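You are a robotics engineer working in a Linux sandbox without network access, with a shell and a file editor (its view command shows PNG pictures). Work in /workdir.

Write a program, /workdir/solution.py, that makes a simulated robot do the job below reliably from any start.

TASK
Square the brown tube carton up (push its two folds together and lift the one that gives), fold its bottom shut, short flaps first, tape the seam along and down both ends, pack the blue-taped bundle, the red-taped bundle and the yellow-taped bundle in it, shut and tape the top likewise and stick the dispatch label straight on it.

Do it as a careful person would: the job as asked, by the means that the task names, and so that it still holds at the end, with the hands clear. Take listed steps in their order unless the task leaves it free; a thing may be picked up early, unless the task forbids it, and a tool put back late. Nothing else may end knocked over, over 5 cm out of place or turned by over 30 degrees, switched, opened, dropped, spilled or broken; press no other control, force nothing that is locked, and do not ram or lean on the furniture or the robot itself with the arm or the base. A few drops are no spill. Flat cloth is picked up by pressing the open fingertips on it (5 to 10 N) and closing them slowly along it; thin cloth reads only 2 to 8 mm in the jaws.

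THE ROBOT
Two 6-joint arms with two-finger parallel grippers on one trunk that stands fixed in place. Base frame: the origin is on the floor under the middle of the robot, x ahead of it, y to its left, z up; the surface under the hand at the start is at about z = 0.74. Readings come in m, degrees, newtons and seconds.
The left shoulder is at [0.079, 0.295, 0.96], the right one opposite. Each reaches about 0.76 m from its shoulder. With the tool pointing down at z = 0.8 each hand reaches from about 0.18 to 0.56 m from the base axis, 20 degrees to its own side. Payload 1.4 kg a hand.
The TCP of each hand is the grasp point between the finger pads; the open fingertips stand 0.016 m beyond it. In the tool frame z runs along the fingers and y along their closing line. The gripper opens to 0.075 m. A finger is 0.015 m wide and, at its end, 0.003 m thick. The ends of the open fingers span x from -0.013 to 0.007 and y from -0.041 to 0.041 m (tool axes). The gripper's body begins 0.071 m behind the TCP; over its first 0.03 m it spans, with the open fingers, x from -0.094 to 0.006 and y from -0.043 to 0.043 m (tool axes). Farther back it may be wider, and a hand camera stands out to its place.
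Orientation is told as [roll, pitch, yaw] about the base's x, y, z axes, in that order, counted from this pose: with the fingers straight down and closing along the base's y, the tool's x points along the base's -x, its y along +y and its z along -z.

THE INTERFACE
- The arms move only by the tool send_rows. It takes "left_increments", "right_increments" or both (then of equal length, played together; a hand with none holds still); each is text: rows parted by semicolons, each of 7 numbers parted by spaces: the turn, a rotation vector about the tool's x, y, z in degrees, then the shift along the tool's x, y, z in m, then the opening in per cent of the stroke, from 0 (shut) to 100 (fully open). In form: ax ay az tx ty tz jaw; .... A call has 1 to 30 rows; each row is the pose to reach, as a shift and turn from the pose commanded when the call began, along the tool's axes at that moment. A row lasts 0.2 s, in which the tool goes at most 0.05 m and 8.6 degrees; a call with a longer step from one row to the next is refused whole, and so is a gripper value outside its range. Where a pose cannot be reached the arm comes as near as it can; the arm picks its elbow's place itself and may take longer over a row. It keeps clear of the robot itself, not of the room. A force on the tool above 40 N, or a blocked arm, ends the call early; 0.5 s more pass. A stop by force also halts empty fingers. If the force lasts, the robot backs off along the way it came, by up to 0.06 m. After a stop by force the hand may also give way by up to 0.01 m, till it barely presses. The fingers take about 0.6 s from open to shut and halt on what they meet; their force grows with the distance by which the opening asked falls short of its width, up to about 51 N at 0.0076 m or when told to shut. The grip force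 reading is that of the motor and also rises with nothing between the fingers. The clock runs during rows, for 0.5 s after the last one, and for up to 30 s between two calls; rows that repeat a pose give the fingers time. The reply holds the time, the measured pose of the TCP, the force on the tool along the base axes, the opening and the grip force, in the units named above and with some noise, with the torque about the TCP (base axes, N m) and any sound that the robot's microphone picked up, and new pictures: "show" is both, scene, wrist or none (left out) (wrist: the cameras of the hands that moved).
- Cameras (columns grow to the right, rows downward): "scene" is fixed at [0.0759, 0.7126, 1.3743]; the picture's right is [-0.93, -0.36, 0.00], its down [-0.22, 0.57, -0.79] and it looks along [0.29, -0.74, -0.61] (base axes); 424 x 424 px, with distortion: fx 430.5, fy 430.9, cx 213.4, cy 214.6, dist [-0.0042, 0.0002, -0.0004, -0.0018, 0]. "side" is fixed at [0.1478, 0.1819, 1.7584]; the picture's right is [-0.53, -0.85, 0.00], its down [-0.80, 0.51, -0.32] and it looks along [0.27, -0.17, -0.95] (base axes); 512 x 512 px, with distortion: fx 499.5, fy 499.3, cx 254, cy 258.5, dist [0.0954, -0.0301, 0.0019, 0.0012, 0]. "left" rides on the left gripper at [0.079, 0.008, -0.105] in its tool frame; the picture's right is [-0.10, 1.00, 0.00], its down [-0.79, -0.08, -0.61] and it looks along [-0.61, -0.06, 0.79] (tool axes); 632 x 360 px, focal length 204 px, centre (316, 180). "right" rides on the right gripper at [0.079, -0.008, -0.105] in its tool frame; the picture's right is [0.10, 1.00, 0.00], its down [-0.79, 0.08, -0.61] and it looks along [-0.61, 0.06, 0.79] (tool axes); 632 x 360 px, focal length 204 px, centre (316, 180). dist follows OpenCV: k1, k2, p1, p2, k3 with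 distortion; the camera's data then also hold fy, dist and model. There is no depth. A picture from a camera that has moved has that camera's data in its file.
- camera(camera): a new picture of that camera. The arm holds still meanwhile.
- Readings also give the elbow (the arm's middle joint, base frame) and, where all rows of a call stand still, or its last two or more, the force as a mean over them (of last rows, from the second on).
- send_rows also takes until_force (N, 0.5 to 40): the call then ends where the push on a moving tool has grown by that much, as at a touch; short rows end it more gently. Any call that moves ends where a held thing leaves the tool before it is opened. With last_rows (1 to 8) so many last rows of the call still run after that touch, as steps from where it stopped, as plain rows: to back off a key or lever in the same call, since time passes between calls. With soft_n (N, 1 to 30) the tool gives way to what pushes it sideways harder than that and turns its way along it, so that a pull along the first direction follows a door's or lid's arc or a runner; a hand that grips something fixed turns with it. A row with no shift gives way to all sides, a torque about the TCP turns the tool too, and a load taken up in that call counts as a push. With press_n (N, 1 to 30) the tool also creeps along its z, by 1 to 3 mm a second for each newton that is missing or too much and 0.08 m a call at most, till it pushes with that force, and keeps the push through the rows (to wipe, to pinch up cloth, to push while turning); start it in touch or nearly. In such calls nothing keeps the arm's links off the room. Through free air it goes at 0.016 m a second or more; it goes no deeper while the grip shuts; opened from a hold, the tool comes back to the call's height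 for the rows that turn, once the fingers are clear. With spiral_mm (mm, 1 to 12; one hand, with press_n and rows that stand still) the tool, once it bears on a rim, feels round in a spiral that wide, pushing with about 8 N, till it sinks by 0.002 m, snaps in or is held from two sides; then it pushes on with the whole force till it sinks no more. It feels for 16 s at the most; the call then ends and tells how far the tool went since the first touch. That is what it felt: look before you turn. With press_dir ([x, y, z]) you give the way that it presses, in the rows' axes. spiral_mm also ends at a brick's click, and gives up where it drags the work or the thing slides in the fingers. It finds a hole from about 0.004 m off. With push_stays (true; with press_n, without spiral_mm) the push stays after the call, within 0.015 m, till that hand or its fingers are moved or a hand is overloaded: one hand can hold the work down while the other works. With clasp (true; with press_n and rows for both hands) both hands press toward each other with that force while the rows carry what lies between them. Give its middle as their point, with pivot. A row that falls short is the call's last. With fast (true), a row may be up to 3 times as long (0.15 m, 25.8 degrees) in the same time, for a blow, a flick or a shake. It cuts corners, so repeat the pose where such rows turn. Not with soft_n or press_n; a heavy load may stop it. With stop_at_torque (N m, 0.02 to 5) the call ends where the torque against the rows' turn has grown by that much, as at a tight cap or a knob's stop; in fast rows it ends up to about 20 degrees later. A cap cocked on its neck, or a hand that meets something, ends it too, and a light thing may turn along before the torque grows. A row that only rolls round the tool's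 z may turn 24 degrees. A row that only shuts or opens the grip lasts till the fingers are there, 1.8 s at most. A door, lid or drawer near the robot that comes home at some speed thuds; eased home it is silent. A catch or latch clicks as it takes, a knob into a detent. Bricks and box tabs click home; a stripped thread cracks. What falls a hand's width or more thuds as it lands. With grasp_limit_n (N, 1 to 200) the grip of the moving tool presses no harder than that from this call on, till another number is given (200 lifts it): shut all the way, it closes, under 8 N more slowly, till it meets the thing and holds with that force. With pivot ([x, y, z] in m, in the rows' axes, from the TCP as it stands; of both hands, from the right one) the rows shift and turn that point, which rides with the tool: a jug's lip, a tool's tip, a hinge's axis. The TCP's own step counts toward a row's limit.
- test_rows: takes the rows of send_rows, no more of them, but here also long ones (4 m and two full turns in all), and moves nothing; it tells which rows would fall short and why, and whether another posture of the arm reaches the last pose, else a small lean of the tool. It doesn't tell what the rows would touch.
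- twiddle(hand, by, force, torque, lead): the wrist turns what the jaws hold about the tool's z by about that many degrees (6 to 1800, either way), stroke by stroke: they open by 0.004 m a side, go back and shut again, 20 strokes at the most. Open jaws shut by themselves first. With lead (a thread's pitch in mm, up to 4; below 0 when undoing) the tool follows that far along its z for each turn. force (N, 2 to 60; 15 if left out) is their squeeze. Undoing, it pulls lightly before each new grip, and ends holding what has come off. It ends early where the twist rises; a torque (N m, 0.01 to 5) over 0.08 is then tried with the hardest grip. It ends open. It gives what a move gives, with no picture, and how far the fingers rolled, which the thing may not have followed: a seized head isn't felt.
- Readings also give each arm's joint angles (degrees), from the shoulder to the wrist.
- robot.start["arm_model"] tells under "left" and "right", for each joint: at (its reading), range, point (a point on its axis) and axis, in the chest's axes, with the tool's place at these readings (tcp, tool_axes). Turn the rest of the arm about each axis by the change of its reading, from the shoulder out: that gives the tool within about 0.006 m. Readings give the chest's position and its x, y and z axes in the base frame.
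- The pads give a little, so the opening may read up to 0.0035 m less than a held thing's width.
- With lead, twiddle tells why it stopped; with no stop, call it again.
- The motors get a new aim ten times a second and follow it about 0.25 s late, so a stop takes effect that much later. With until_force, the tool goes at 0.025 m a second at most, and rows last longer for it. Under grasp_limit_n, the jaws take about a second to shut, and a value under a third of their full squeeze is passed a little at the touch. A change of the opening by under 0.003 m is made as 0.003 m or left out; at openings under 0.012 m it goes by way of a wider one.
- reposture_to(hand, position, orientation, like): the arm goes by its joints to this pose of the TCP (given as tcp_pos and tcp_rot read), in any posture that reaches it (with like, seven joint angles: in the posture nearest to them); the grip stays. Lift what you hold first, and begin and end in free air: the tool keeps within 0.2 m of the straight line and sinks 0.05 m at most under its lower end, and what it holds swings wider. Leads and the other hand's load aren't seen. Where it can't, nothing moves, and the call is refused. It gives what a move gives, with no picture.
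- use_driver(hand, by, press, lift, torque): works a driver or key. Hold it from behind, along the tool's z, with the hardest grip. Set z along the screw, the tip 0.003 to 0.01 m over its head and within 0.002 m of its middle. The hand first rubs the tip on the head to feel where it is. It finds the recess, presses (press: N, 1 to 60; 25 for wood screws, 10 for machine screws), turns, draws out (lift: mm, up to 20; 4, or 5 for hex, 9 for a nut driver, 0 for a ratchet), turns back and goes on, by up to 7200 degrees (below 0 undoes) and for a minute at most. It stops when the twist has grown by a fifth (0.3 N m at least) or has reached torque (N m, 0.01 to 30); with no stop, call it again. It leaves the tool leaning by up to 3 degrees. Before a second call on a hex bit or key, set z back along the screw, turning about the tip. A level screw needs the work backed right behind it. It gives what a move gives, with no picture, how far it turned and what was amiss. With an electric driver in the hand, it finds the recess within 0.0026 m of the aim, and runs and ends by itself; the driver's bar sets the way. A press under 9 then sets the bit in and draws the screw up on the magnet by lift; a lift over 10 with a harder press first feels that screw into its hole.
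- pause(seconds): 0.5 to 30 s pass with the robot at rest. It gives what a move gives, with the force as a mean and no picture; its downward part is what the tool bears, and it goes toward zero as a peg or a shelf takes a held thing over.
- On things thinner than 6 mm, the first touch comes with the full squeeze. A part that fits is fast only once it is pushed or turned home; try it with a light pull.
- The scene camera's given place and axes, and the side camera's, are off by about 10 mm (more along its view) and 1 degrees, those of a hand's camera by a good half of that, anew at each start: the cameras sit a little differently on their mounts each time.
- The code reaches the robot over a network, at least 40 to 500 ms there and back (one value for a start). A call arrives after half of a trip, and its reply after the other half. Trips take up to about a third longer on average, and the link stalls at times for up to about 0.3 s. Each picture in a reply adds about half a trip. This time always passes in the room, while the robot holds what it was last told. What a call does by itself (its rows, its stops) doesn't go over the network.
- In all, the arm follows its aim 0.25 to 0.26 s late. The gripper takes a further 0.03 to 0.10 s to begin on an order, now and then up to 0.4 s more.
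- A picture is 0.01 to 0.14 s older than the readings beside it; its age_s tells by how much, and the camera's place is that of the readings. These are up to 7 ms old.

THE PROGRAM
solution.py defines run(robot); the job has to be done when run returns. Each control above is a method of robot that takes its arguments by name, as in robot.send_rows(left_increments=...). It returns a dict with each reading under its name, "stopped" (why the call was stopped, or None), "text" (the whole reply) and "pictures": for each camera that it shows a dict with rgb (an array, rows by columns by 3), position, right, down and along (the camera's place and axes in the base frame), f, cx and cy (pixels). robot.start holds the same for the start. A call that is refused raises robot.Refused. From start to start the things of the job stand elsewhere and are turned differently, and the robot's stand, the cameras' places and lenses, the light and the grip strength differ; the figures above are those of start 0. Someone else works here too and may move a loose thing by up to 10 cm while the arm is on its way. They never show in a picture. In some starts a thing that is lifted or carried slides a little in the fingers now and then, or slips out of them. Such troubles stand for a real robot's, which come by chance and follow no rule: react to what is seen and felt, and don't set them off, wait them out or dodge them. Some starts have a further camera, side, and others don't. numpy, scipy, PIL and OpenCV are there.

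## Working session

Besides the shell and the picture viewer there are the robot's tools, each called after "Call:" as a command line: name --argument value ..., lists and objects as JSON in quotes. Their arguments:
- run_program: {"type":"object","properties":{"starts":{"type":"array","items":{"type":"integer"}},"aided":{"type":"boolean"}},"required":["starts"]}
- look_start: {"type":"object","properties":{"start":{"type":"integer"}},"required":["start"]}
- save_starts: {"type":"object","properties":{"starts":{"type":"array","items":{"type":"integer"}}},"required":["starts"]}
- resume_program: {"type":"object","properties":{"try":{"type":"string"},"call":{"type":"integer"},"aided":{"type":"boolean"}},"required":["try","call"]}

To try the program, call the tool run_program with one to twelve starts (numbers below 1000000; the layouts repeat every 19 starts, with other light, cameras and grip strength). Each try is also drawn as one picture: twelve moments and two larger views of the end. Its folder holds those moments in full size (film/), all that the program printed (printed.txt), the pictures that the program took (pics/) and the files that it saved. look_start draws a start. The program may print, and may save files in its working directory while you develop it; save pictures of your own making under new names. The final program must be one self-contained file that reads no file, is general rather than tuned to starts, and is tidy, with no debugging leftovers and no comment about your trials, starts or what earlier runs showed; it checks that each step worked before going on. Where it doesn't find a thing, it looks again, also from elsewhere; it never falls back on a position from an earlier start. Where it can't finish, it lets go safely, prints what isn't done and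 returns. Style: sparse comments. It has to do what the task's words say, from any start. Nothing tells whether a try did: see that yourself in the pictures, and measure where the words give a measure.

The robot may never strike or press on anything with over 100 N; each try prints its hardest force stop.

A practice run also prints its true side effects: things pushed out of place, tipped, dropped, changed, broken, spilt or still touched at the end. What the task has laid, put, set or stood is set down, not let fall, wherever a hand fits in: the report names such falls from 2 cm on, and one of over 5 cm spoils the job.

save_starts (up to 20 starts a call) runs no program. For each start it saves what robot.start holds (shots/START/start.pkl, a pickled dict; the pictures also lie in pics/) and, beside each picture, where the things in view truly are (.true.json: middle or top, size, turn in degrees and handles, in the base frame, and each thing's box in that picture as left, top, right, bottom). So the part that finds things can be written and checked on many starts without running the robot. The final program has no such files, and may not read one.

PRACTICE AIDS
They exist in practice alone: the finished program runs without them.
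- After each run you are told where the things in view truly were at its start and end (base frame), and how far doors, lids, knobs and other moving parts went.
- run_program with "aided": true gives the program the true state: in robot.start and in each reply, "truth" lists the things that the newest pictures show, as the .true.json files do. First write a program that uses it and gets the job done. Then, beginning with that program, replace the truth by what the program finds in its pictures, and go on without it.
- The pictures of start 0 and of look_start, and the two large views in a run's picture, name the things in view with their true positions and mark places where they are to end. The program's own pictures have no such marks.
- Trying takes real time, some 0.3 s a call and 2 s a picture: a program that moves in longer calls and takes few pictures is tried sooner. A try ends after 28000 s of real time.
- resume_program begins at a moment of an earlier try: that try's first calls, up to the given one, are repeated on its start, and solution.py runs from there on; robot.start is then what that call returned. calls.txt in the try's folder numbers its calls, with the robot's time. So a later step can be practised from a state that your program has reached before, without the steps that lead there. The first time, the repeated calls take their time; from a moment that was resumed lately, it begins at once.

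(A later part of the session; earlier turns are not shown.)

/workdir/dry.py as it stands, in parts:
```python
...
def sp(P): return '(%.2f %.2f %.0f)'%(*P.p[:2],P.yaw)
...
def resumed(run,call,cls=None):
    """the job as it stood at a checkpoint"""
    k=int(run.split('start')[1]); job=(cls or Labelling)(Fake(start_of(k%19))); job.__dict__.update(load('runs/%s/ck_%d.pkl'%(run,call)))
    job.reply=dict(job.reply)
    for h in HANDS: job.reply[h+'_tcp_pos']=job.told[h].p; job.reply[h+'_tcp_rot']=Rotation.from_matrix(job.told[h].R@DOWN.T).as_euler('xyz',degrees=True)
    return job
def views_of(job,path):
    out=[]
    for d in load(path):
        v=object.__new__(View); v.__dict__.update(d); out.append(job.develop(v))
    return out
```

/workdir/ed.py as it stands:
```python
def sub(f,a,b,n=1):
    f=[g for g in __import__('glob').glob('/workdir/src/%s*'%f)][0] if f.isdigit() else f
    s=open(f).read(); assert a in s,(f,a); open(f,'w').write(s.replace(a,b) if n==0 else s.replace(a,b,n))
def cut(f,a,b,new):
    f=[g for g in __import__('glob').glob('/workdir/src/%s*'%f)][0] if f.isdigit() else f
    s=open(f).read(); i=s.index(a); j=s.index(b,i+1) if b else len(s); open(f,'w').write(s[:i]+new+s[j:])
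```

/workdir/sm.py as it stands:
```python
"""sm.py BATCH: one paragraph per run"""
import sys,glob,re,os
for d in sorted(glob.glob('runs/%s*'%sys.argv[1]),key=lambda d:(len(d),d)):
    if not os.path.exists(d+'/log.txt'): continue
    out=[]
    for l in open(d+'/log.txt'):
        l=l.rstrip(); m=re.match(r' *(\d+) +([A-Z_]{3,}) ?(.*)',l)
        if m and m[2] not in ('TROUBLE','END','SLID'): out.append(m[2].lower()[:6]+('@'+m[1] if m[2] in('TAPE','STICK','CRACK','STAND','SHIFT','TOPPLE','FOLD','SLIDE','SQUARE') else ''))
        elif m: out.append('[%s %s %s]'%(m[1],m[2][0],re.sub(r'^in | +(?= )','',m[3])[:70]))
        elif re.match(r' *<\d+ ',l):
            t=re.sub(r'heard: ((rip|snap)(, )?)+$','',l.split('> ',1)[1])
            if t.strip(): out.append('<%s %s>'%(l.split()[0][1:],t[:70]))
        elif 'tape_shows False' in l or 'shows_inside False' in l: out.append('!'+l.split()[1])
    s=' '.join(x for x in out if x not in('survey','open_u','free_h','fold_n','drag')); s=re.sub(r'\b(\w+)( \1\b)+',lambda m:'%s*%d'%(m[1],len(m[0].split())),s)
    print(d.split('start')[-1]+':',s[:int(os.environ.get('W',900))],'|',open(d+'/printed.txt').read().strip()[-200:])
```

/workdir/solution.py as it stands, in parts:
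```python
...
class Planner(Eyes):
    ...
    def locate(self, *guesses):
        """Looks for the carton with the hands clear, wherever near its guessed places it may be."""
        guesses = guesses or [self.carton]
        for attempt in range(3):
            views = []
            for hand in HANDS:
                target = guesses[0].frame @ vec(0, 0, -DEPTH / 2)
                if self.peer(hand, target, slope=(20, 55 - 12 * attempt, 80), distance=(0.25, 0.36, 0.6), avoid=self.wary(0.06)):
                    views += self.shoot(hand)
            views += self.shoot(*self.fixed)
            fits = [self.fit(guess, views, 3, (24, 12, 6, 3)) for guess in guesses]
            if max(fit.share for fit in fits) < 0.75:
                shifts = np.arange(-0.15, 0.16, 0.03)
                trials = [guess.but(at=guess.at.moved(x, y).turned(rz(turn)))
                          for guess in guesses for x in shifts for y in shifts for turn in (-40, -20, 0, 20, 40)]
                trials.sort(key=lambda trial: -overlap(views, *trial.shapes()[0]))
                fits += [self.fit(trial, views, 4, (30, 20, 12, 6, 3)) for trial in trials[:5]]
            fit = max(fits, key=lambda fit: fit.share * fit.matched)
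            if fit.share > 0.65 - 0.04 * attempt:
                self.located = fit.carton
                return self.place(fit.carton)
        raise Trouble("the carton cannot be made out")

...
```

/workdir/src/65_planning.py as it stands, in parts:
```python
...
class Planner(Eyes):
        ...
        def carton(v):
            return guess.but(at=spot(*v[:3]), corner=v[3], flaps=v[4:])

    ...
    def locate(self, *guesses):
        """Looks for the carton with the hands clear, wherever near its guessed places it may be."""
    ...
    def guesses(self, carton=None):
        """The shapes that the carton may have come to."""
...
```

```bash
cd /workdir && cat > q3.py <<'E'
from dry import *
def show(run,ck,v):
    job=resumed(run,ck); views=views_of(job,'runs/%s/v_%d.pkl'%(run,v)); job.peer=lambda *a,**k: False; job.shoot=lambda *a,**k: views
    f=job.fit
    def fit(*a):
        r=f(*a); print('   ',type(r.carton).__name__,sp(r.carton.at),round(r.share,2),int(r.matched),round(r.share*r.matched)); return r
    job.fit=fit; job.locate(*job.guesses()); print(type(job.carton).__name__,sp(job.carton.at))
show('155_start181',382,391); show('155_start181',401,416)
E
./py q3.py 2>&1 | tail -40 | cut -c1-200; sed -n '/^def adjust/,/^def /p;/^def overlap/,/^def /p' src/40_sight.py; sed -n '/def peer/,/^    def /p' src/60_looking.py
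```

```text
    Carton (0.33 -0.16 124) 0.13 33 4
    Lying (0.18 -0.28 124) 0.11 36 4
    Lying (0.51 -0.03 -62) 0.13 32 4
    Carton (0.33 -0.09 172) 0.79 209 166
    Carton (0.33 -0.09 172) 0.8 210 167
    Carton (0.33 -0.09 172) 0.79 212 168
    Carton (0.33 -0.09 172) 0.8 209 168
    Carton (0.33 -0.09 172) 0.79 204 161
    Lying (0.33 -0.12 173) 0.77 232 178
    Lying (0.33 -0.12 173) 0.77 231 177
    Lying (0.34 -0.05 -8) 0.64 164 104
    Lying (0.34 -0.04 -8) 0.64 167 107
    Lying (0.37 -0.04 -32) 0.28 64 18
Lying (0.33 -0.12 173)
    Lying (0.32 -0.15 166) 0.68 706 478
    Carton (0.33 -0.13 166) 0.88 850 747
Carton (0.33 -0.13 166)
def adjust(model, start, spread, views, reaches=(16, 8, 4, 3), cameras=None, usual=None, finest=0.0):
    """Fits a model's outlines to pictures. model(values) gives (colour, solids) pairs, cameras(values) the views' poses.

    Misses count in pixels, but close to a camera in no finer steps than the finest length."""
    spread = np.array(spread, float)
    start, x = (np.array(start, float), np.zeros(len(start))) if usual is None else (usual, (start - usual) / spread)
    poses_at = lambda x: cameras(start + x * spread) if cameras else [view.pose for view in views]
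    for reach in reaches:
        marks, tried = [], np.zeros(len(views))
        shapes = model(start + x * spread)
        for k, (view, pose) in enumerate(zip(views, poses_at(x))):
            view.pose = pose
            for n, (colour, solids) in enumerate(shapes):
                samples = outline(view, solids)
                if len(samples):
                    points = between(np.vstack(solids), samples)
                    spots, grain = view.project(points), np.maximum(1, finest * view.focal[0] / view.depth(points))[:, None]
                    shift, clear = seek(view, colour, spots, samples[:, 3:] * grain, reach)
                    samples[:, 3:] /= grain
                    marks.append((k, n, samples[clear > 0.4], ((spots * samples[:, 3:]).sum(1) + shift)[clear > 0.4]))
                    tried[k] += len(samples)

        def misses(x):
            corners, poses = [np.vstack(solids) for _, solids in model(start + x * spread)], poses_at(x)
            return np.concatenate([np.zeros(0)] + [(views[k].project(between(corners[n], samples), poses[k]) * samples[:, 3:]).sum(1)
                                                   - edge for k, n, samples, edge in marks])

        miss = misses(x)
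        slope = np.column_stack([(misses(x + d) - miss) / 0.001 for d in 0.001 * np.eye(len(x))])
        change = np.zeros(len(x))
        for scale in np.geomspace(reach, max(reach / 6, 1.0), 8):
            weight = 1 / (1 + ((miss + slope @ change) / scale) ** 2) ** 2 / (3 * scale) ** 2
            normal = slope.T @ (slope * weight[:, None]) + np.eye(len(x))
            change = -np.linalg.solve(normal, slope.T @ (weight * miss) + x)
        x = x + change
    owners = np.array([k for k, _, samples, _ in marks for _ in samples], int)
    matched = np.bincount(owners[np.abs(misses(x)) < 2.5], minlength=len(views))
    return SimpleNamespace(values=start + x * spread, doubt=np.sqrt(np.diag(np.linalg.inv(normal))) * spread,
                           matched=matched.sum(), share=matched.sum() / max(tried.sum(), 1), shares=(matched + 3) / (tried + 4))


def overlap(views, colour, solids):
def overlap(views, colour, solids):
    """How much more of a model's silhouette lies on its colour than off it."""
    total = 0.0
    for view in views:
        shown = view.front > norm(np.vstack(solids).mean(0) - view.pose.p)
        total += ((2 * view.tint(colour)[1::4, 1::4][:len(shown), :shown.shape[1]] - 1) * shown * view.paint(solids, 4)).sum()
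    return total
    def peer(self, hand, target, bearing=None, slope=(35, 60, 89), distance=(0.2, 0.27, 0.5), avoid=()):
        """Takes the hand where its camera sees the target well."""
        here, other = self.aimed_joints(hand), self.stance(OTHER[hand])
        ahead = heading(target - ROOT[hand])

        def score(c):
            arm = self.stance(hand, self.eye_pose(hand, target, c.bearing, c.slope, c.distance, c.roll), self.jaw[hand], self.held[hand])
            room = np.minimum(self.ease(arm, beside=other, avoid=[TABLE_TOP, *self.boxes.get("carton", ()), *avoid]), 45)
            return [room - 0.004 * norm((arm.q - here) * SWEEP)]

        c = search(score, 35, bearing=bearing or (ahead - 120, ahead, ahead + 120, 1), slope=slope, distance=distance, roll=(-180, 0, 180, 0))
        return c.ease > 6 and self.reach(hand, self.eye_pose(hand, target, c.bearing, c.slope, c.distance, c.roll))

    def note(self, thing, values):
```

```bash
cd /workdir && cat > e1.py <<'E'
from ed import *
sub('65','''            fit = max(fits, key=lambda fit: fit.share * fit.matched)
''','''            fit = max(fits, key=lambda fit: fit.share * fit.matched * (1.15 if type(fit.carton) is type(guesses[0]) else 1))
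''')
E
python3 e1.py && python3 go.py 'job.trap()' 155_start146 201 'job.trap()' 155_start166 201 'job.trap()' 155_start152 209 'job.trap()' 152_start105 205 'job.trap()' 155_start142 208 'job.turn_over(job.packing)' 155_start181 372 2>&1 | tail -3; grep -n " TRAP " runs/155_start142/log.txt; tail -c 300 solution.py | head -c 100; echo; grep -o "^CASES=\[([0-9.]*" solution.py
```

```text
155: 208 TRAP   t=386
488: 519 TRAP   t=984
s287n7IvOO7aPz07aLh0c+mx8eSF+g/r1z9SvmGRmIFRQf/edNSBQkHRR6pMKzoMBUGhw4ZFD/t/s/Oku/8aeD3o67/7pWDs8GED
CASES=[(334.9
```

Call:
resume_program --try "155_start146" --call 201 --aided true

```text
start 146: the program ran to its end; ended at 367 s after 20 calls; force stops 0; side effects: none; picture: runs/156_start146/film.png
truly, at the start (base frame, m): brown tube carton middle [0.278, -0.198, 0.742], turned -98.0 degrees; blue-taped bundle middle [0.354, 0.006, 0.758], turned -93.0 degrees; brown tube carton inside top [0.234, -0.192, 0.823], turned -98.0 degrees; red-taped bundle middle [0.38, 0.065, 0.758], turned -90.0 degrees; yellow-taped bundle middle [0.433, 0.158, 0.758], turned -77.0 degrees; dispatch label middle [0.52, -0.439, 0.815], turned -74.0 degrees; brown tube carton back wall middle [0.255, -0.356, 0.751], turned to 178.0 degrees (shut 90.0, open 0.0); brown tube carton back top flap middle [0.345, -0.369, 0.751], turned to 0.0 degrees (shut 90.0, open 0.0); brown tube carton left wall middle [0.283, -0.158, 0.748], turned to 2.0 degrees (shut 90.0, open 0.0); brown tube carton front top flap middle [0.368, -0.211, 0.742], turned to 0.0 degrees (shut 90.0, open 0.0); brown tube carton left top flap middle [0.37, -0.171, 0.748], turned to 0.0 degrees (shut 90.0, open 0.0); brown tube carton back bottom flap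 middle [0.164, -0.343, 0.751], turned to 0.0 degrees (shut 90.0, open 0.0); brown tube carton front bottom flap middle [0.187, -0.185, 0.742], turned to 0.0 degrees (shut 90.0, open 0.0); brown tube carton left bottom flap middle [0.197, -0.146, 0.748], turned to 0.0 degrees (shut 90.0, open 0.0); label feeder middle [0.545, -0.432, 0.777], turned -74.0 degrees; blue tape gun middle [0.344, -0.598, 0.769], turned 5.0 degrees
truly, at the end (base frame, m): brown tube carton middle [0.344, 0.009, 0.871], turned -91.0 degrees; blue-taped bundle middle [0.292, 0.564, 0.758], turned 19.0 degrees; brown tube carton inside top [0.426, 0.008, 0.916], turned -91.0 degrees; red-taped bundle middle [0.356, 0.62, 0.758], turned -160.0 degrees; yellow-taped bundle middle [0.428, 0.66, 0.758], turned -160.0 degrees; dispatch label middle [0.52, -0.439, 0.815], turned -74.0 degrees; brown tube carton front bottom flap middle [0.344, 0.009, 0.963], turned to -0.5 degrees (shut 90.0, open 0.0); brown tube carton left bottom flap middle [0.426, 0.086, 0.924], turned to 81.7 degrees (shut 90.0, open 0.0); brown tube carton left wall middle [0.429, 0.126, 0.871], turned to 87.6 degrees (shut 90.0, open 0.0); brown tube carton back bottom flap middle [0.486, 0.0, 0.956], turned to 32.5 degrees (shut 90.0, open 0.0); brown tube carton right bottom flap middle [0.426, -0.077, 0.919], turned to 88.4 degrees (shut 90.0, open 0.0); brown tube carton back wall middle [0.508, 0.0, 0.871], turned to 92.4 degrees (shut 90.0, open 0.0); brown tube carton left top flap middle [0.429, 0.126, 0.784], turned to 0.1 degrees (shut 90.0, open 0.0); brown tube carton right wall middle [0.424, -0.117, 0.871], turned to 87.6 degrees (shut 90.0, open 0.0); brown tube carton front top flap middle [0.345, 0.009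, 0.78], turned to 0.3 degrees (shut 90.0, open 0.0); brown tube carton back top flap middle [0.507, 0.0, 0.78], turned to 1.6 degrees (shut 90.0, open 0.0)
truly, parts that move: brown tube carton back wall turns from 90 (shut) to 0 (open) degrees: 178 at the start, 60.3 to 178 on the way, 92.4 at the end; brown tube carton back top flap turns from 90 (shut) to 0 (open) degrees: 0 at the start, -0.4 to 1.8 on the way, 1.6 at the end; brown tube carton left wall turns from 90 (shut) to 0 (open) degrees: 2 at the start, 2 to 119.7 on the way, 87.6 at the end; brown tube carton front top flap turns from 90 (shut) to 0 (open) degrees: 0 at the start, -0.6 to 4 on the way, 0.3 at the end; brown tube carton left top flap turns from 90 (shut) to 0 (open) degrees: 0 at the start, 0 to 0.1 on the way, 0.1 at the end; brown tube carton back bottom flap turns from 90 (shut) to 0 (open) degrees: 0 at the start, -11.5 to 42.3 on the way, 32.5 at the end; brown tube carton front bottom flap turns from 90 (shut) to 0 (open) degrees: 0 at the start, -0.6 to 0.3 on the way, -0.5 at the end; brown tube carton left bottom flap turns from 90 (shut) to 0 (open) degrees: 0 at the start, 0 to 131.9 on the way, 81.7 at the end
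```

Call:
resume_program --try "155_start166" --call 201 --aided true

```text
start 166: the program ran to its end; ended at 453 s after 20 calls; force stops 0; side effects: none; picture: runs/157_start166/film.png
truly, at the start (base frame, m): brown tube carton middle [0.292, -0.147, 0.742], turned -76.0 degrees; blue-taped bundle middle [0.398, 0.022, 0.758], turned -91.0 degrees; brown tube carton inside top [0.249, -0.158, 0.823], turned -76.0 degrees; red-taped bundle middle [0.347, 0.113, 0.758], turned -91.0 degrees; yellow-taped bundle middle [0.364, 0.231, 0.758], turned -56.0 degrees; dispatch label middle [0.584, -0.354, 0.815], turned -87.0 degrees; brown tube carton left wall middle [0.282, -0.108, 0.748], turned to 2.0 degrees (shut 90.0, open 0.0); brown tube carton left bottom flap middle [0.198, -0.13, 0.748], turned to 0.0 degrees (shut 90.0, open 0.0); brown tube carton front bottom flap middle [0.204, -0.169, 0.742], turned to 0.0 degrees (shut 90.0, open 0.0); brown tube carton left top flap middle [0.367, -0.087, 0.748], turned to 0.0 degrees (shut 90.0, open 0.0); brown tube carton front top flap middle [0.381, -0.125, 0.742], turned to 0.0 degrees (shut 90.0, open 0.0); brown tube carton back wall middle [0.331, -0.302, 0.751], turned to 178.0 degrees (shut 90.0, open 0.0); brown tube carton back bottom flap middle [0.242, -0.325, 0.751], turned to 0.0 degrees (shut 90.0, open 0.0); brown tube carton back top flap middle [0.42, -0.28, 0.751], turned to 0.0 degrees (shut 90.0, open 0.0); leaflet middle [0.651, 0.032, 0.873], turned -90.0 degrees; label feeder middle [0.61, -0.352, 0.777], turned -87.0 degrees
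truly, at the end (base frame, m): brown tube carton middle [0.3, 0.009, 0.871], turned -88.0 degrees; blue-taped bundle middle [0.285, 0.553, 0.758], turned -157.0 degrees; brown tube carton inside top [0.382, 0.013, 0.916], turned -88.0 degrees; red-taped bundle middle [0.345, 0.635, 0.758], turned 22.0 degrees; yellow-taped bundle middle [0.415, 0.679, 0.758], turned -158.0 degrees; dispatch label middle [0.584, -0.354, 0.815], turned -87.0 degrees; brown tube carton front bottom flap middle [0.299, 0.009, 0.963], turned to -1.5 degrees (shut 90.0, open 0.0); brown tube carton left bottom flap middle [0.377, 0.091, 0.924], turned to 81.8 degrees (shut 90.0, open 0.0); brown tube carton left wall middle [0.377, 0.131, 0.871], turned to 87.7 degrees (shut 90.0, open 0.0); brown tube carton back bottom flap middle [0.442, 0.009, 0.956], turned to 32.6 degrees (shut 90.0, open 0.0); brown tube carton right bottom flap middle [0.387, -0.071, 0.919], turned to 88.4 degrees (shut 90.0, open 0.0); brown tube carton back wall middle [0.464, 0.01, 0.871], turned to 92.3 degrees (shut 90.0, open 0.0); brown tube carton left top flap middle [0.377, 0.131, 0.784], turned to 0.3 degrees (shut 90.0, open 0.0); brown tube carton right wall middle [0.387, -0.112, 0.871], turned to 87.7 degrees (shut 90.0, open 0.0); brown tube carton front top flap middle [0.301, 0.009, 0.78], turned to 0.4 degrees (shut 90.0, open 0.0); brown tube carton back top flap middle [0.463, 0.01, 0.78], turned to 1.4 degrees (shut 90.0, open 0.0)
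truly, parts that move: brown tube carton left wall turns from 90 (shut) to 0 (open) degrees: 2 at the start, 2 to 121.7 on the way, 87.7 at the end; brown tube carton left bottom flap turns from 90 (shut) to 0 (open) degrees: 0 at the start, 0 to 130.5 on the way, 81.8 at the end; brown tube carton front bottom flap turns from 90 (shut) to 0 (open) degrees: 0 at the start, -1.5 to 0.8 on the way, -1.5 at the end; brown tube carton left top flap turns from 90 (shut) to 0 (open) degrees: 0 at the start, 0 to 0.3 on the way, 0.3 at the end; brown tube carton front top flap turns from 90 (shut) to 0 (open) degrees: 0 at the start, -0.5 to 4.4 on the way, 0.4 at the end; brown tube carton back wall turns from 90 (shut) to 0 (open) degrees: 178 at the start, 58.3 to 178 on the way, 92.3 at the end; brown tube carton back bottom flap turns from 90 (shut) to 0 (open) degrees: 0 at the start, -12.8 to 42.7 on the way, 32.6 at the end; brown tube carton back top flap turns from 90 (shut) to 0 (open) degrees: 0 at the start, -0.3 to 1.8 on the way, 1.4 at the end
```

Call:
resume_program --try "155_start142" --call 208 --aided true

```text
start 142: the program ran to its end; ended at 422 s after 20 calls; force stops 0; side effects: none; picture: runs/158_start142/film.png
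truly, at the start (base frame, m): brown tube carton middle [0.253, -0.202, 0.742], turned -90.0 degrees; blue-taped bundle middle [0.388, -0.02, 0.758], turned -97.0 degrees; brown tube carton inside top [0.208, -0.202, 0.823], turned -90.0 degrees; red-taped bundle middle [0.38, 0.065, 0.758], turned -90.0 degrees; yellow-taped bundle middle [0.444, 0.207, 0.758], turned 140.0 degrees; dispatch label middle [0.524, -0.435, 0.815], turned -92.0 degrees; brown tube carton front top flap middle [0.344, -0.203, 0.742], turned to 0.0 degrees (shut 90.0, open 0.0); brown tube carton left top flap middle [0.34, -0.162, 0.748], turned to 0.0 degrees (shut 90.0, open 0.0); brown tube carton left wall middle [0.253, -0.162, 0.748], turned to 2.0 degrees (shut 90.0, open 0.0); brown tube carton back top flap middle [0.343, -0.362, 0.751], turned to 0.0 degrees (shut 90.0, open 0.0); brown tube carton back wall middle [0.252, -0.362, 0.751], turned to 178.0 degrees (shut 90.0, open 0.0); brown tube carton front bottom flap middle [0.161, -0.202, 0.742], turned to 0.0 degrees (shut 90.0, open 0.0); brown tube carton left bottom flap middle [0.165, -0.162, 0.748], turned to 0.0 degrees (shut 90.0, open 0.0); brown tube carton back bottom flap middle [0.161, -0.362, 0.751], turned to 0.0 degrees (shut 90.0, open 0.0); label feeder middle [0.55, -0.436, 0.777], turned -92.0 degrees; leaflet middle [0.648, -0.123, 0.873], turned -91.0 degrees
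truly, at the end (base frame, m): brown tube carton middle [0.327, -0.013, 0.871], turned -82.0 degrees; blue-taped bundle middle [0.28, 0.661, 0.758], turned 3.0 degrees; brown tube carton inside top [0.408, -0.001, 0.916], turned -82.0 degrees; red-taped bundle middle [0.428, 0.492, 0.758], turned -80.0 degrees; yellow-taped bundle middle [0.361, 0.657, 0.758], turned -177.0 degrees; dispatch label middle [0.524, -0.435, 0.815], turned -92.0 degrees; brown tube carton front bottom flap middle [0.326, -0.013, 0.963], turned to -1.3 degrees (shut 90.0, open 0.0); brown tube carton left bottom flap middle [0.395, 0.076, 0.924], turned to 81.7 degrees (shut 90.0, open 0.0); brown tube carton left wall middle [0.391, 0.116, 0.871], turned to 87.6 degrees (shut 90.0, open 0.0); brown tube carton back bottom flap middle [0.468, 0.001, 0.956], turned to 32.4 degrees (shut 90.0, open 0.0); brown tube carton right bottom flap middle [0.421, -0.084, 0.919], turned to 88.4 degrees (shut 90.0, open 0.0); brown tube carton back wall middle [0.49, 0.004, 0.871], turned to 92.4 degrees (shut 90.0, open 0.0); brown tube carton left top flap middle [0.391, 0.116, 0.784], turned to 1.0 degrees (shut 90.0, open 0.0); brown tube carton front top flap middle [0.327, -0.013, 0.78], turned to 0.4 degrees (shut 90.0, open 0.0); brown tube carton back top flap middle [0.489, 0.004, 0.78], turned to 1.2 degrees (shut 90.0, open 0.0); leaflet middle [0.648, -0.123, 0.873], turned -91.0 degrees
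truly, parts that move: brown tube carton front top flap turns from 90 (shut) to 0 (open) degrees: 0 at the start, -1.3 to 3.6 on the way, 0.4 at the end; brown tube carton left top flap turns from 90 (shut) to 0 (open) degrees: 0 at the start, 0 to 2 on the way, 1 at the end; brown tube carton left wall turns from 90 (shut) to 0 (open) degrees: 2 at the start, 2 to 120.2 on the way, 87.6 at the end; brown tube carton back top flap turns from 90 (shut) to 0 (open) degrees: 0 at the start, -0.2 to 1.3 on the way, 1.2 at the end; brown tube carton back wall turns from 90 (shut) to 0 (open) degrees: 178 at the start, 59.8 to 178 on the way, 92.4 at the end; brown tube carton front bottom flap turns from 90 (shut) to 0 (open) degrees: 0 at the start, -1.3 to 0.4 on the way, -1.3 at the end; brown tube carton left bottom flap turns from 90 (shut) to 0 (open) degrees: 0 at the start, -0.2 to 134.4 on the way, 81.7 at the end; brown tube carton back bottom flap turns from 90 (shut) to 0 (open) degrees: 0 at the start, -12.4 to 42.4 on the way, 32.4 at the end
```

```bash
cd /workdir; for d in $(ls -d runs/15[6-9]*); do echo $d; grep -v "plan " $d/log.txt | sed 's/  */ /g' | cut -c1-150 | head -24; done; cat walls.py ez.py | cut -c1-200
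```

```text
runs/156_start146
 201 == job.trap()
 201 TRAP t=335
 202 L[275 401 985.9] f[-0.2 0.1 -0.2] r2 w29.9 b(292 564 758 19) car(342 12 871 -92) bb-2 bt1 fb0 ft-0 lb55 lt0 lw88 rb47 lab(520 -439 815 -74) r(356
 208 inspect True C(0.423 0.011 89.6) c89 f[56 -1 52 -4] share [0.86] n 379 true(0.342 0.012 0.871 -92.0)
 209 L[509 96 979.7] f[-0.1 0.2 0. ] r1 w29.9 
 210 L[509 97 980.1] f[-0.2 0.2 -0.1] r3 w2.7 
 211 L[509 98 980.9] f[0. 0.4 0. ] r4 w2.7 
 212 R[405 94 884.9] f[ 0.1 1. -5.6] r6 w0.0 lb132 rb93
 213 L[467 99 964.8] f[ 0.9 -1.3 -7.4] r7 w2.7 bb39
 214 R[377 45 1004.7] f[-0.6 -1.2 1.5] r2 w0.0 lb83 rb89
 215 L[465 99 964.2] f[-0.8 1.2 -1.6] r5 w2.7 car(343 9 871 -91) bb42
 216 L[476 99 971.1] f[-0.6 0.6 -0. ] r6 w2.7 bb33 lb82
 217 L[475 99 971.0] f[-0.3 0.5 0. ] r2 w22.8 
 218 L[468 142 980.9] f[-1.1 1.5 0.8] r2 w22.8 
 221 inspect True C(0.426 0.010 88.9) c88 f[86 -1 86 33] share [0.93] n 386 true(0.344 0.009 0.871 -91.0)
 221 END t=366 cpu=1 MB=126
runs/157_start166
 201 == job.trap()
 201 TRAP t=414
 202 L[273 402 984.4] f[-0.3 0. 1.5] r2 w30.0 b(285 553 758 -157) car(302 9 871 -87) bb-3 bt1 fb-0 ft0 lb55 lt0 lw88 rb41 lab(584 -354 815 -87) r(345 
 208 inspect True C(0.386 0.002 92.8) c87 f[55 -1 52 -6] share [0.86] n 452 true(0.302 0.009 0.871 -87.0)
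 209 L[471 93 980.9] f[ 1.5 -1.7 0.7] r3 w30.0 
 210 L[470 93 979.7] f[ 1.5 -1.5 1.1] r2 w2.7 car(299 12 872 -87) bb-5
 211 L[470 94 979.9] f[ 0.1 -0.5 0.5] r2 w2.7 
 212 R[361 90 889.5] f[-0.2 0.2 -6.4] r7 w0.0 lb130 rb92
 213 L[425 93 965.2] f[ 1.2 -2.7 -7.2] r6 w2.7 bb39
 214 R[331 31 1002.5] f[-0.1 -0.5 1.2] r2 w0.0 lb83 rb88
 215 L[424 91 963.6] f[-0.3 0.5 -2.1] r2 w2.7 bb43
 216 L[432 91 970.8] f[-0.2 0.6 0.6] r3 w2.7 car(300 9 872 -87) bb33 lb82
 217 L[433 91 970.1] f[-0.2 0.6 0.5] r2 w22.6 
 218 L[427 134 977.4] f[-0.4 1.4 0.6] r5 w22.6 
 221 inspect True C(0.384 0.000 92.7) c86 f[85 -2 85 31] share [0.9] n 440 true(0.300 0.009 0.871 -88.0)
 221 END t=451 cpu=1 MB=126
runs/158_start142
 208 == job.trap()
 208 TRAP t=387
 209 L[274 404 986.1] f[-0.1 -0.1 -0.6] r2 w29.9 b(280 661 758 3) car(326 -15 871 -81) bb-1 bt0 fb-1 ft1 lb56 lt1 lw88 rb48 lab(524 -435 815 -92) r(42
 215 inspect True C(0.403 -0.013 97.6) c88 f[53 -2 52 -4] share [0.69] n 453 true(0.326 -0.015 0.871 -81.0)
 216 L[477 87 979.3] f[ 0.4 -0.3 0.7] r2 w29.9 rt1
 217 L[476 87 978.3] f[ 0.6 -0.4 1.4] r1 w2.7 car(325 -11 872 -82) bb-3
 218 L[478 89 979.0] f[-0.5 0.8 0.4] r3 w2.7 
 219 R[366 65 883.7] f[-0.2 1.2 -5.9] r6 w0.0 lb134 rb98
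 220 L[434 84 964.1] f[ 0.8 -1.4 -6.4] r4 w2.7 bb39
 221 R[341 10 1002.1] f[ 0.1 -1.1 1.9] r6 w0.0 lb83 rb88
 222 L[432 84 962.6] f[-0.4 0.3 -2.4] r3 w2.7 bb42
 223 L[440 83 969.7] f[-1.1 1.9 0.6] r2 w2.7 bb32 lb82
 224 L[440 84 969.1] f[-0.7 1.2 1. ] r1 w22.8 
 225 L[432 127 973.9] f[-0.9 2.2 1.3] r4 w22.8 
 228 inspect True C(0.402 -0.012 97.5) c88 f[84 -2 86 32] share [0.91] n 466 true(0.327 -0.013 0.871 -82.0)
 228 END t=421 cpu=1 MB=127
import sys, glob, re, cv2
from dry import *
b=sys.argv[1]; rows=[]
for r in sorted(glob.glob('runs/%s_start*'%b), key=lambda r:int(r.split('start')[1])):
    L=open(r+'/log.txt').read().split('\n')
    marks=[int(l.split()[0]) for l in L if re.match(r' *\d+ == (turn_over|stick)',l)]
    closes=[int(l.split()[0]) for l in L if re.match(r' *\d+ == close',l)]
    if len(marks)<2: continue
    job=resumed(r.split('/')[1], marks[0]); tiles=[]
    sealed_from=[int(l.split()[0]) for l in L if ' STAND ' in l and int(l.split()[0])>marks[0]][0]
    for lo,hi in ((marks[0],closes[1]+150),(marks[1],9999)):
        best={}
        for l in L:
            m=re.match(r' *(\d+) +(inspect True|locate None) ([CL])\(([-\d.]+) ([-\d.]+) ([-\d.]+)\) c(\d+) f\[(.*?)\]',l)
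            if not m or not lo<=int(m[1])<=hi or m[3]=='L': continue
            n=int(m[1]); fl=[float(x) for x in m[8].split()]
            if lo==marks[0] and n>sealed_from and min(fl)>78: continue
            c=Carton(spot(*map(float,m.group(4,5,6))),float(m[7]),fl,n>sealed_from)
            for v in views_of(job,'%s/v_%d.pkl'%(r,n)):
                for k in (0,2):
                    y,z=np.meshgrid(np.arange(-0.06,0.06,0.001),np.arange(0.008,-0.11,-0.001))
                    w=c.wall(k); P=w@vec(CARD/2,y,z)
                    d=v.pose.p-(w@vec(0,0,-0.05)); q=(d@w.R[:,0])/norm(d)**2*v.focal[0]**.7*v.sees(P[::6,::6]).mean()**4
                    key=(k if n<=sealed_from or lo!=marks[0] else k)
                    if q>best.get(key,(0,))[0] and (lo!=marks[0] or n>sealed_from or True):
                        uv=np.float32(v.project(P)); im=cv2.remap(np.uint8(np.clip(v.raw*v.gain*1.0,0,255))[...,::-1].copy(),uv[...,0],uv[...,1],1)
                        im=np.uint8(np.clip(im*(150/max(20,np.median(im[...,2]))),0,255))
                        if n<=sealed_from: im=im[::-1].copy()
                        best[key]=(q,im)
        tiles+=[best.get(k,(0,np.zeros((118,120,3),np.uint8)))[1] for k in (0,2)]
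    im=np.hstack([np.pad(t,((2,2),(2,2),(0,0))) for t in tiles]); cv2.putText(im,r.split('start')[1],(3,16),0,0.5,(0,255,255),2); rows.append(np.pad(im,((0,0),(0,12),(0,0))))
while len(rows)%3: rows.append(0*rows[0])
cv2.imwrite('v/a.png',np.vstack([np.hstack(rows[i:i+3]) for i in range(0,len(rows),3)]))
import sys,re,glob
for b in sys.argv[1:]:
  for L in sorted(glob.glob('runs/%s_*/**/log.txt'%b,recursive=True)):
    name=L.split('/')[1]; seq=None; out=[]
    for l in open(L):
        if 'LAY_TAPE' in l: seq=[]; out.append((l.split()[0],seq))
        m=re.search(r'true \[\s*(-?\d+)\s+(-?\d+)\s+(-?\d+)\] h(\d+) n\[\s*(-?\d+)\s+(-?\d+)\] \| est \[\s*(-?\d+)\s+(-?\d+)\s+(-?\d+)\].*l\[.*?\] \[\s*(\S+)\s+(\S+)\s+(-?[\d.]+)\s*\]',l)
        if m and seq is not None: seq.append([float(x) for x in m.groups()])
        elif seq and 'heard' in l: seq[-1].append(l.split('heard:')[1].strip().replace('rip','r').replace('snap','s').replace(', ',''))
    for n,seq in out:
        k=[i for i,s in enumerate(seq) if s[0]>141 and s[2]<10 and s[3]<40]
        if not k: print(name,n,'-'); continue
        k=k[0]
        print(name[4:].replace('start',''),n,'H%2.0f'%-seq[k][11],' | '.join('%3.0f %3.0f/%3.0f n%.0f'%(s[0],s[2],s[8],s[4]) for s in seq[k+1:k+6]))
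```

```bash
cd /workdir && ./py walls.py 155 2>&1 | tail -3; python3 ez.py 155 | cut -c1-130; W=300 python3 sm.py 155 | cut -c1-330 | head -40
```

```text
133 311 H17 157 -12/-12 n1 | 143 -12/-12 n2 | 136 -12/-10 n4 | 135 -21/-19 n4 | 135 -52/-51 n4
133 399 H16 158 -15/-14 n1 | 143 -14/-13 n2 | 136 -14/-11 n3 | 135 -24/-21 n3 | 135 -52/-50 n3
133 781 H14 149 -14/-13 n1 | 135 -14/-12 n2 | 135 -16/-13 n2 | 135 -28/-24 n2 | 134 -49/-45 n2
141 325 H17 152 -11/-12 n-2 | 139 -12/-12 n-1 | 133 -10/-12 n1 | 134 -21/-20 n1 | 134 -50/-50 n1
141 412 H17 155 -11/-11 n-2 | 138 -10/-11 n-1 | 135 -11/-11 n0 | 136 -21/-20 n1 | 135 -50/-50 n0
141 725 H15 150 -12/-13 n-1 | 136 -14/-13 n0 | 135 -13/-13 n1 | 136 -25/-23 n1 | 136 -47/-46 n1
142 298 H14 153   1/  4 n1 | 154 -19/-15 n1 | 138 -15/-12 n2 | 134 -16/-12 n2 | 134 -27/-23 n2
142 631 H14 148 -20/-14 n1 | 135 -18/-12 n2 | 134 -19/-14 n2 | 136 -32/-26 n2 | 135 -53/-47 n2
143 298 H14 150 -16/-14 n0 | 137 -15/-12 n1 | 136 -16/-12 n2 | 136 -25/-22 n2 | 135 -55/-53 n2
143 642 H 4 152 -17/-14 n1 | 136 -14/-11 n2 | 135  -3/ -7 n4 | 136 -11/-11 n5 | 135 -35/-35 n5
145 295 H16 153 -11/-11 n0 | 139 -12/-13 n1 | 135 -13/-10 n2 | 134 -20/-19 n2 | 135 -51/-49 n2
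145 590 H14 150 -16/-14 n0 | 135 -14/-14 n1 | 136 -16/-13 n2 | 135 -26/-23 n2 | 136 -49/-46 n2
147 334 H16 135  -6/-11 n0 | 135  -9/-12 n1 | 134 -18/-22 n1 | 135 -48/-53 n1 | 136 -49/-53 n0
147 668 H 4 155 -11/-14 n0 | 137  -8/-10 n2 | 136  -9/ -9 n2 | 134 -17/-20 n2 | 136 -42/-43 n2
152 305 H17 157 -16/-12 n0 | 141 -15/-11 n2 | 135 -14/-10 n3 | 136 -23/-18 n3 | 135 -52/-48 n3
152 619 H14 144 -18/-12 n2 | 142 -17/-13 n2 | 143 -34/-28 n2 | 135 -23/-17 n3 | 133 -22/-16 n3
161 291 H14 155 -16/-15 n0 | 140 -14/-12 n1 | 135 -15/-13 n3 | 135 -26/-22 n3 | 134 -55/-52 n3
161 643 H14 150 -17/-14 n1 | 134 -14/-12 n1 | 136 -17/-13 n2 | 135 -25/-22 n2 | 135 -49/-46 n2
162 300 H14 151 -14/-14 n-1 | 137 -14/-13 n0 | 135 -13/-12 n1 | 135 -24/-23 n1 | 135 -55/-54 n1
162 631 H 4 154 -15/-14 n-1 | 135  -9/ -9 n0 | 135   1/ -4 n4 | 103  16/ 16 n8 |  92  17/ 15 n8
166 297 H14 153 -15/-14 n-1 | 137 -12/-12 n0 | 134 -16/-13 n1 | 134 -24/-22 n1 | 134 -55/-53 n1
166 641 H 4 149 -17/-14 n0 | 136 -16/-12 n1 | 136 -16/-12 n2 | 136 -27/-23 n2 | 136 -53/-48 n2
181 298 H14 146 -14/-14 n0 | 136 -13/-12 n0 | 134 -13/-14 n0 | 135 -24/-25 n1 | 136 -55/-55 n0
133: park*3 slide@103 crack@118 square@144 <156 the left forearm leant on something, up to 6 N> stand@164 crease <184 the left wrist leant on something, up to 5 N> <185 the left wrist leant on something, up to 4 N> spread crease trap roll_i haul flatte tape@284 turn_g lay_ta [380 T lay_tape: the tape doe | 
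141: <43 right hand out of reach, approached as far as the arm can: row 14 (row> [43 T move: a move was cut short (out of reach)] park*2 <82 stopped in row 12 (left hand): the held thing left the tool; the comma> [82 S red bundle [-15. -14. 10.] w38.3 -> [-35. -56. 51.] w0.0] [82 T move: a move was cut s | 
142: park*3 slide@102 crack@118 <141 stopped in row 3 (right hand): the held thing left the tool; the comma> square@149 stand@171 crease*2 trap roll_i haul flatte tape@287 lay_ta slide@367 topple@381 stand@397 put_in*3 spread crease*2 trap roll_i haul*2 flatte tape@619 lay_ta stick@697 take_l lay_la wipe | 
143: park*3 slide@104 crack@120 square@147 stand@166 crease*2 trap roll_i haul flatte tape@271 turn_g lay_ta slide@367 <377 left hand out of reach, approached as far as the arm can: row 7 (row 7> [377 T move: a move was cut short (out of reach)] topple@385 stand@401 put_in*3 crease <490 the left wrist le | 
145: park*3 slide@102 crack@117 square@149 stand@168 crease <188 the left wrist leant on something, up to 6 N> <189 the left wrist leant on something, up to 4 N> crease trap roll_i haul flatte tape@283 lay_ta slide@363 topple@377 stand@393 put_in*3 crease*2 trap roll_i haul flatte tape@578 lay_ta stick@6 | 
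146: park*3 slide@103 crack@119 square@146 stand@165 crease*2 trap [213 T trap: the flap is not in the fingers] [234 T locate: the carton cannot be made out] [254 T locate: the carton cannot be made out] [274 T locate: the carton cannot be made out] [294 T locate: the carton cannot be made out] [314 T lo | TROUBLE close the cart
147: <1 head pan, tilt: [0.1, 55.1]> <2 head pan, tilt: [0.1, 55.0]> <5 head pan, tilt: [0.1, 55.1]> <6 head pan, tilt: [0.1, 55.1]> <8 head pan, tilt: [0.1, 55.1]> <10 head pan, tilt: [0.1, 55.1]> <12 head pan, tilt: [0.1, 55.1]> <14 head pan, tilt: [0.1, 55.1]> <15 head pan, tilt: [0.1, 55.1]> <17 head | 
152: park*3 slide@105 crack@120 square@149 <160 stopped in row 24 (right hand): the held thing left the tool; the comm> stand@171 crease <193 the left wrist leant on something, up to 6 N> <194 the left wrist leant on something, up to 5 N> crease trap roll_i haul flatte tape@278 turn_g lay_ta slide@373 to | 
161: park*3 slide@102 crack@118 square@146 stand@165 crease*2 trap roll_i haul flatte tape@280 lay_ta slide@360 topple@374 stand@390 put_in*3 spread*2 crease*2 trap roll_i haul*2 flatte tape@631 lay_ta stick@707 take_l lay_la wipe finish [758 E t=1416 cpu=196 MB=227] | 
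162: park*3 slide@103 crack@119 square@148 stand@167 crease*2 trap roll_i haul flatte tape@272 turn_g lay_ta slide@368 <378 left hand out of reach, approached as far as the arm can: row 7 (row 7> [378 T move: a move was cut short (out of reach)] <381 left hand out of reach, approached as far as the arm c | 
166: park*3 slide@102 crack@118 square@145 <157 the left forearm leant on something, up to 4 N> stand@165 crease*2 trap roll_i haul flatte tape@270 turn_g lay_ta slide@365 topple@379 stand@395 put_in <430 the left forearm leant on something, up to 4 N> put_in*2 spread crease [502 T crease: a short flap h | 
181: <30 right hand out of reach, approached as far as the arm can: row 21 (row> [30 T move: a move was cut short (out of reach)] park*3 slide@103 crack@119 square@146 stand@166 crease <186 the left wrist leant on something, up to 6 N> crease trap roll_i haul flatte tape@271 turn_g lay_ta slide@372 <382  | TROUBLE job.stand_up(j
```

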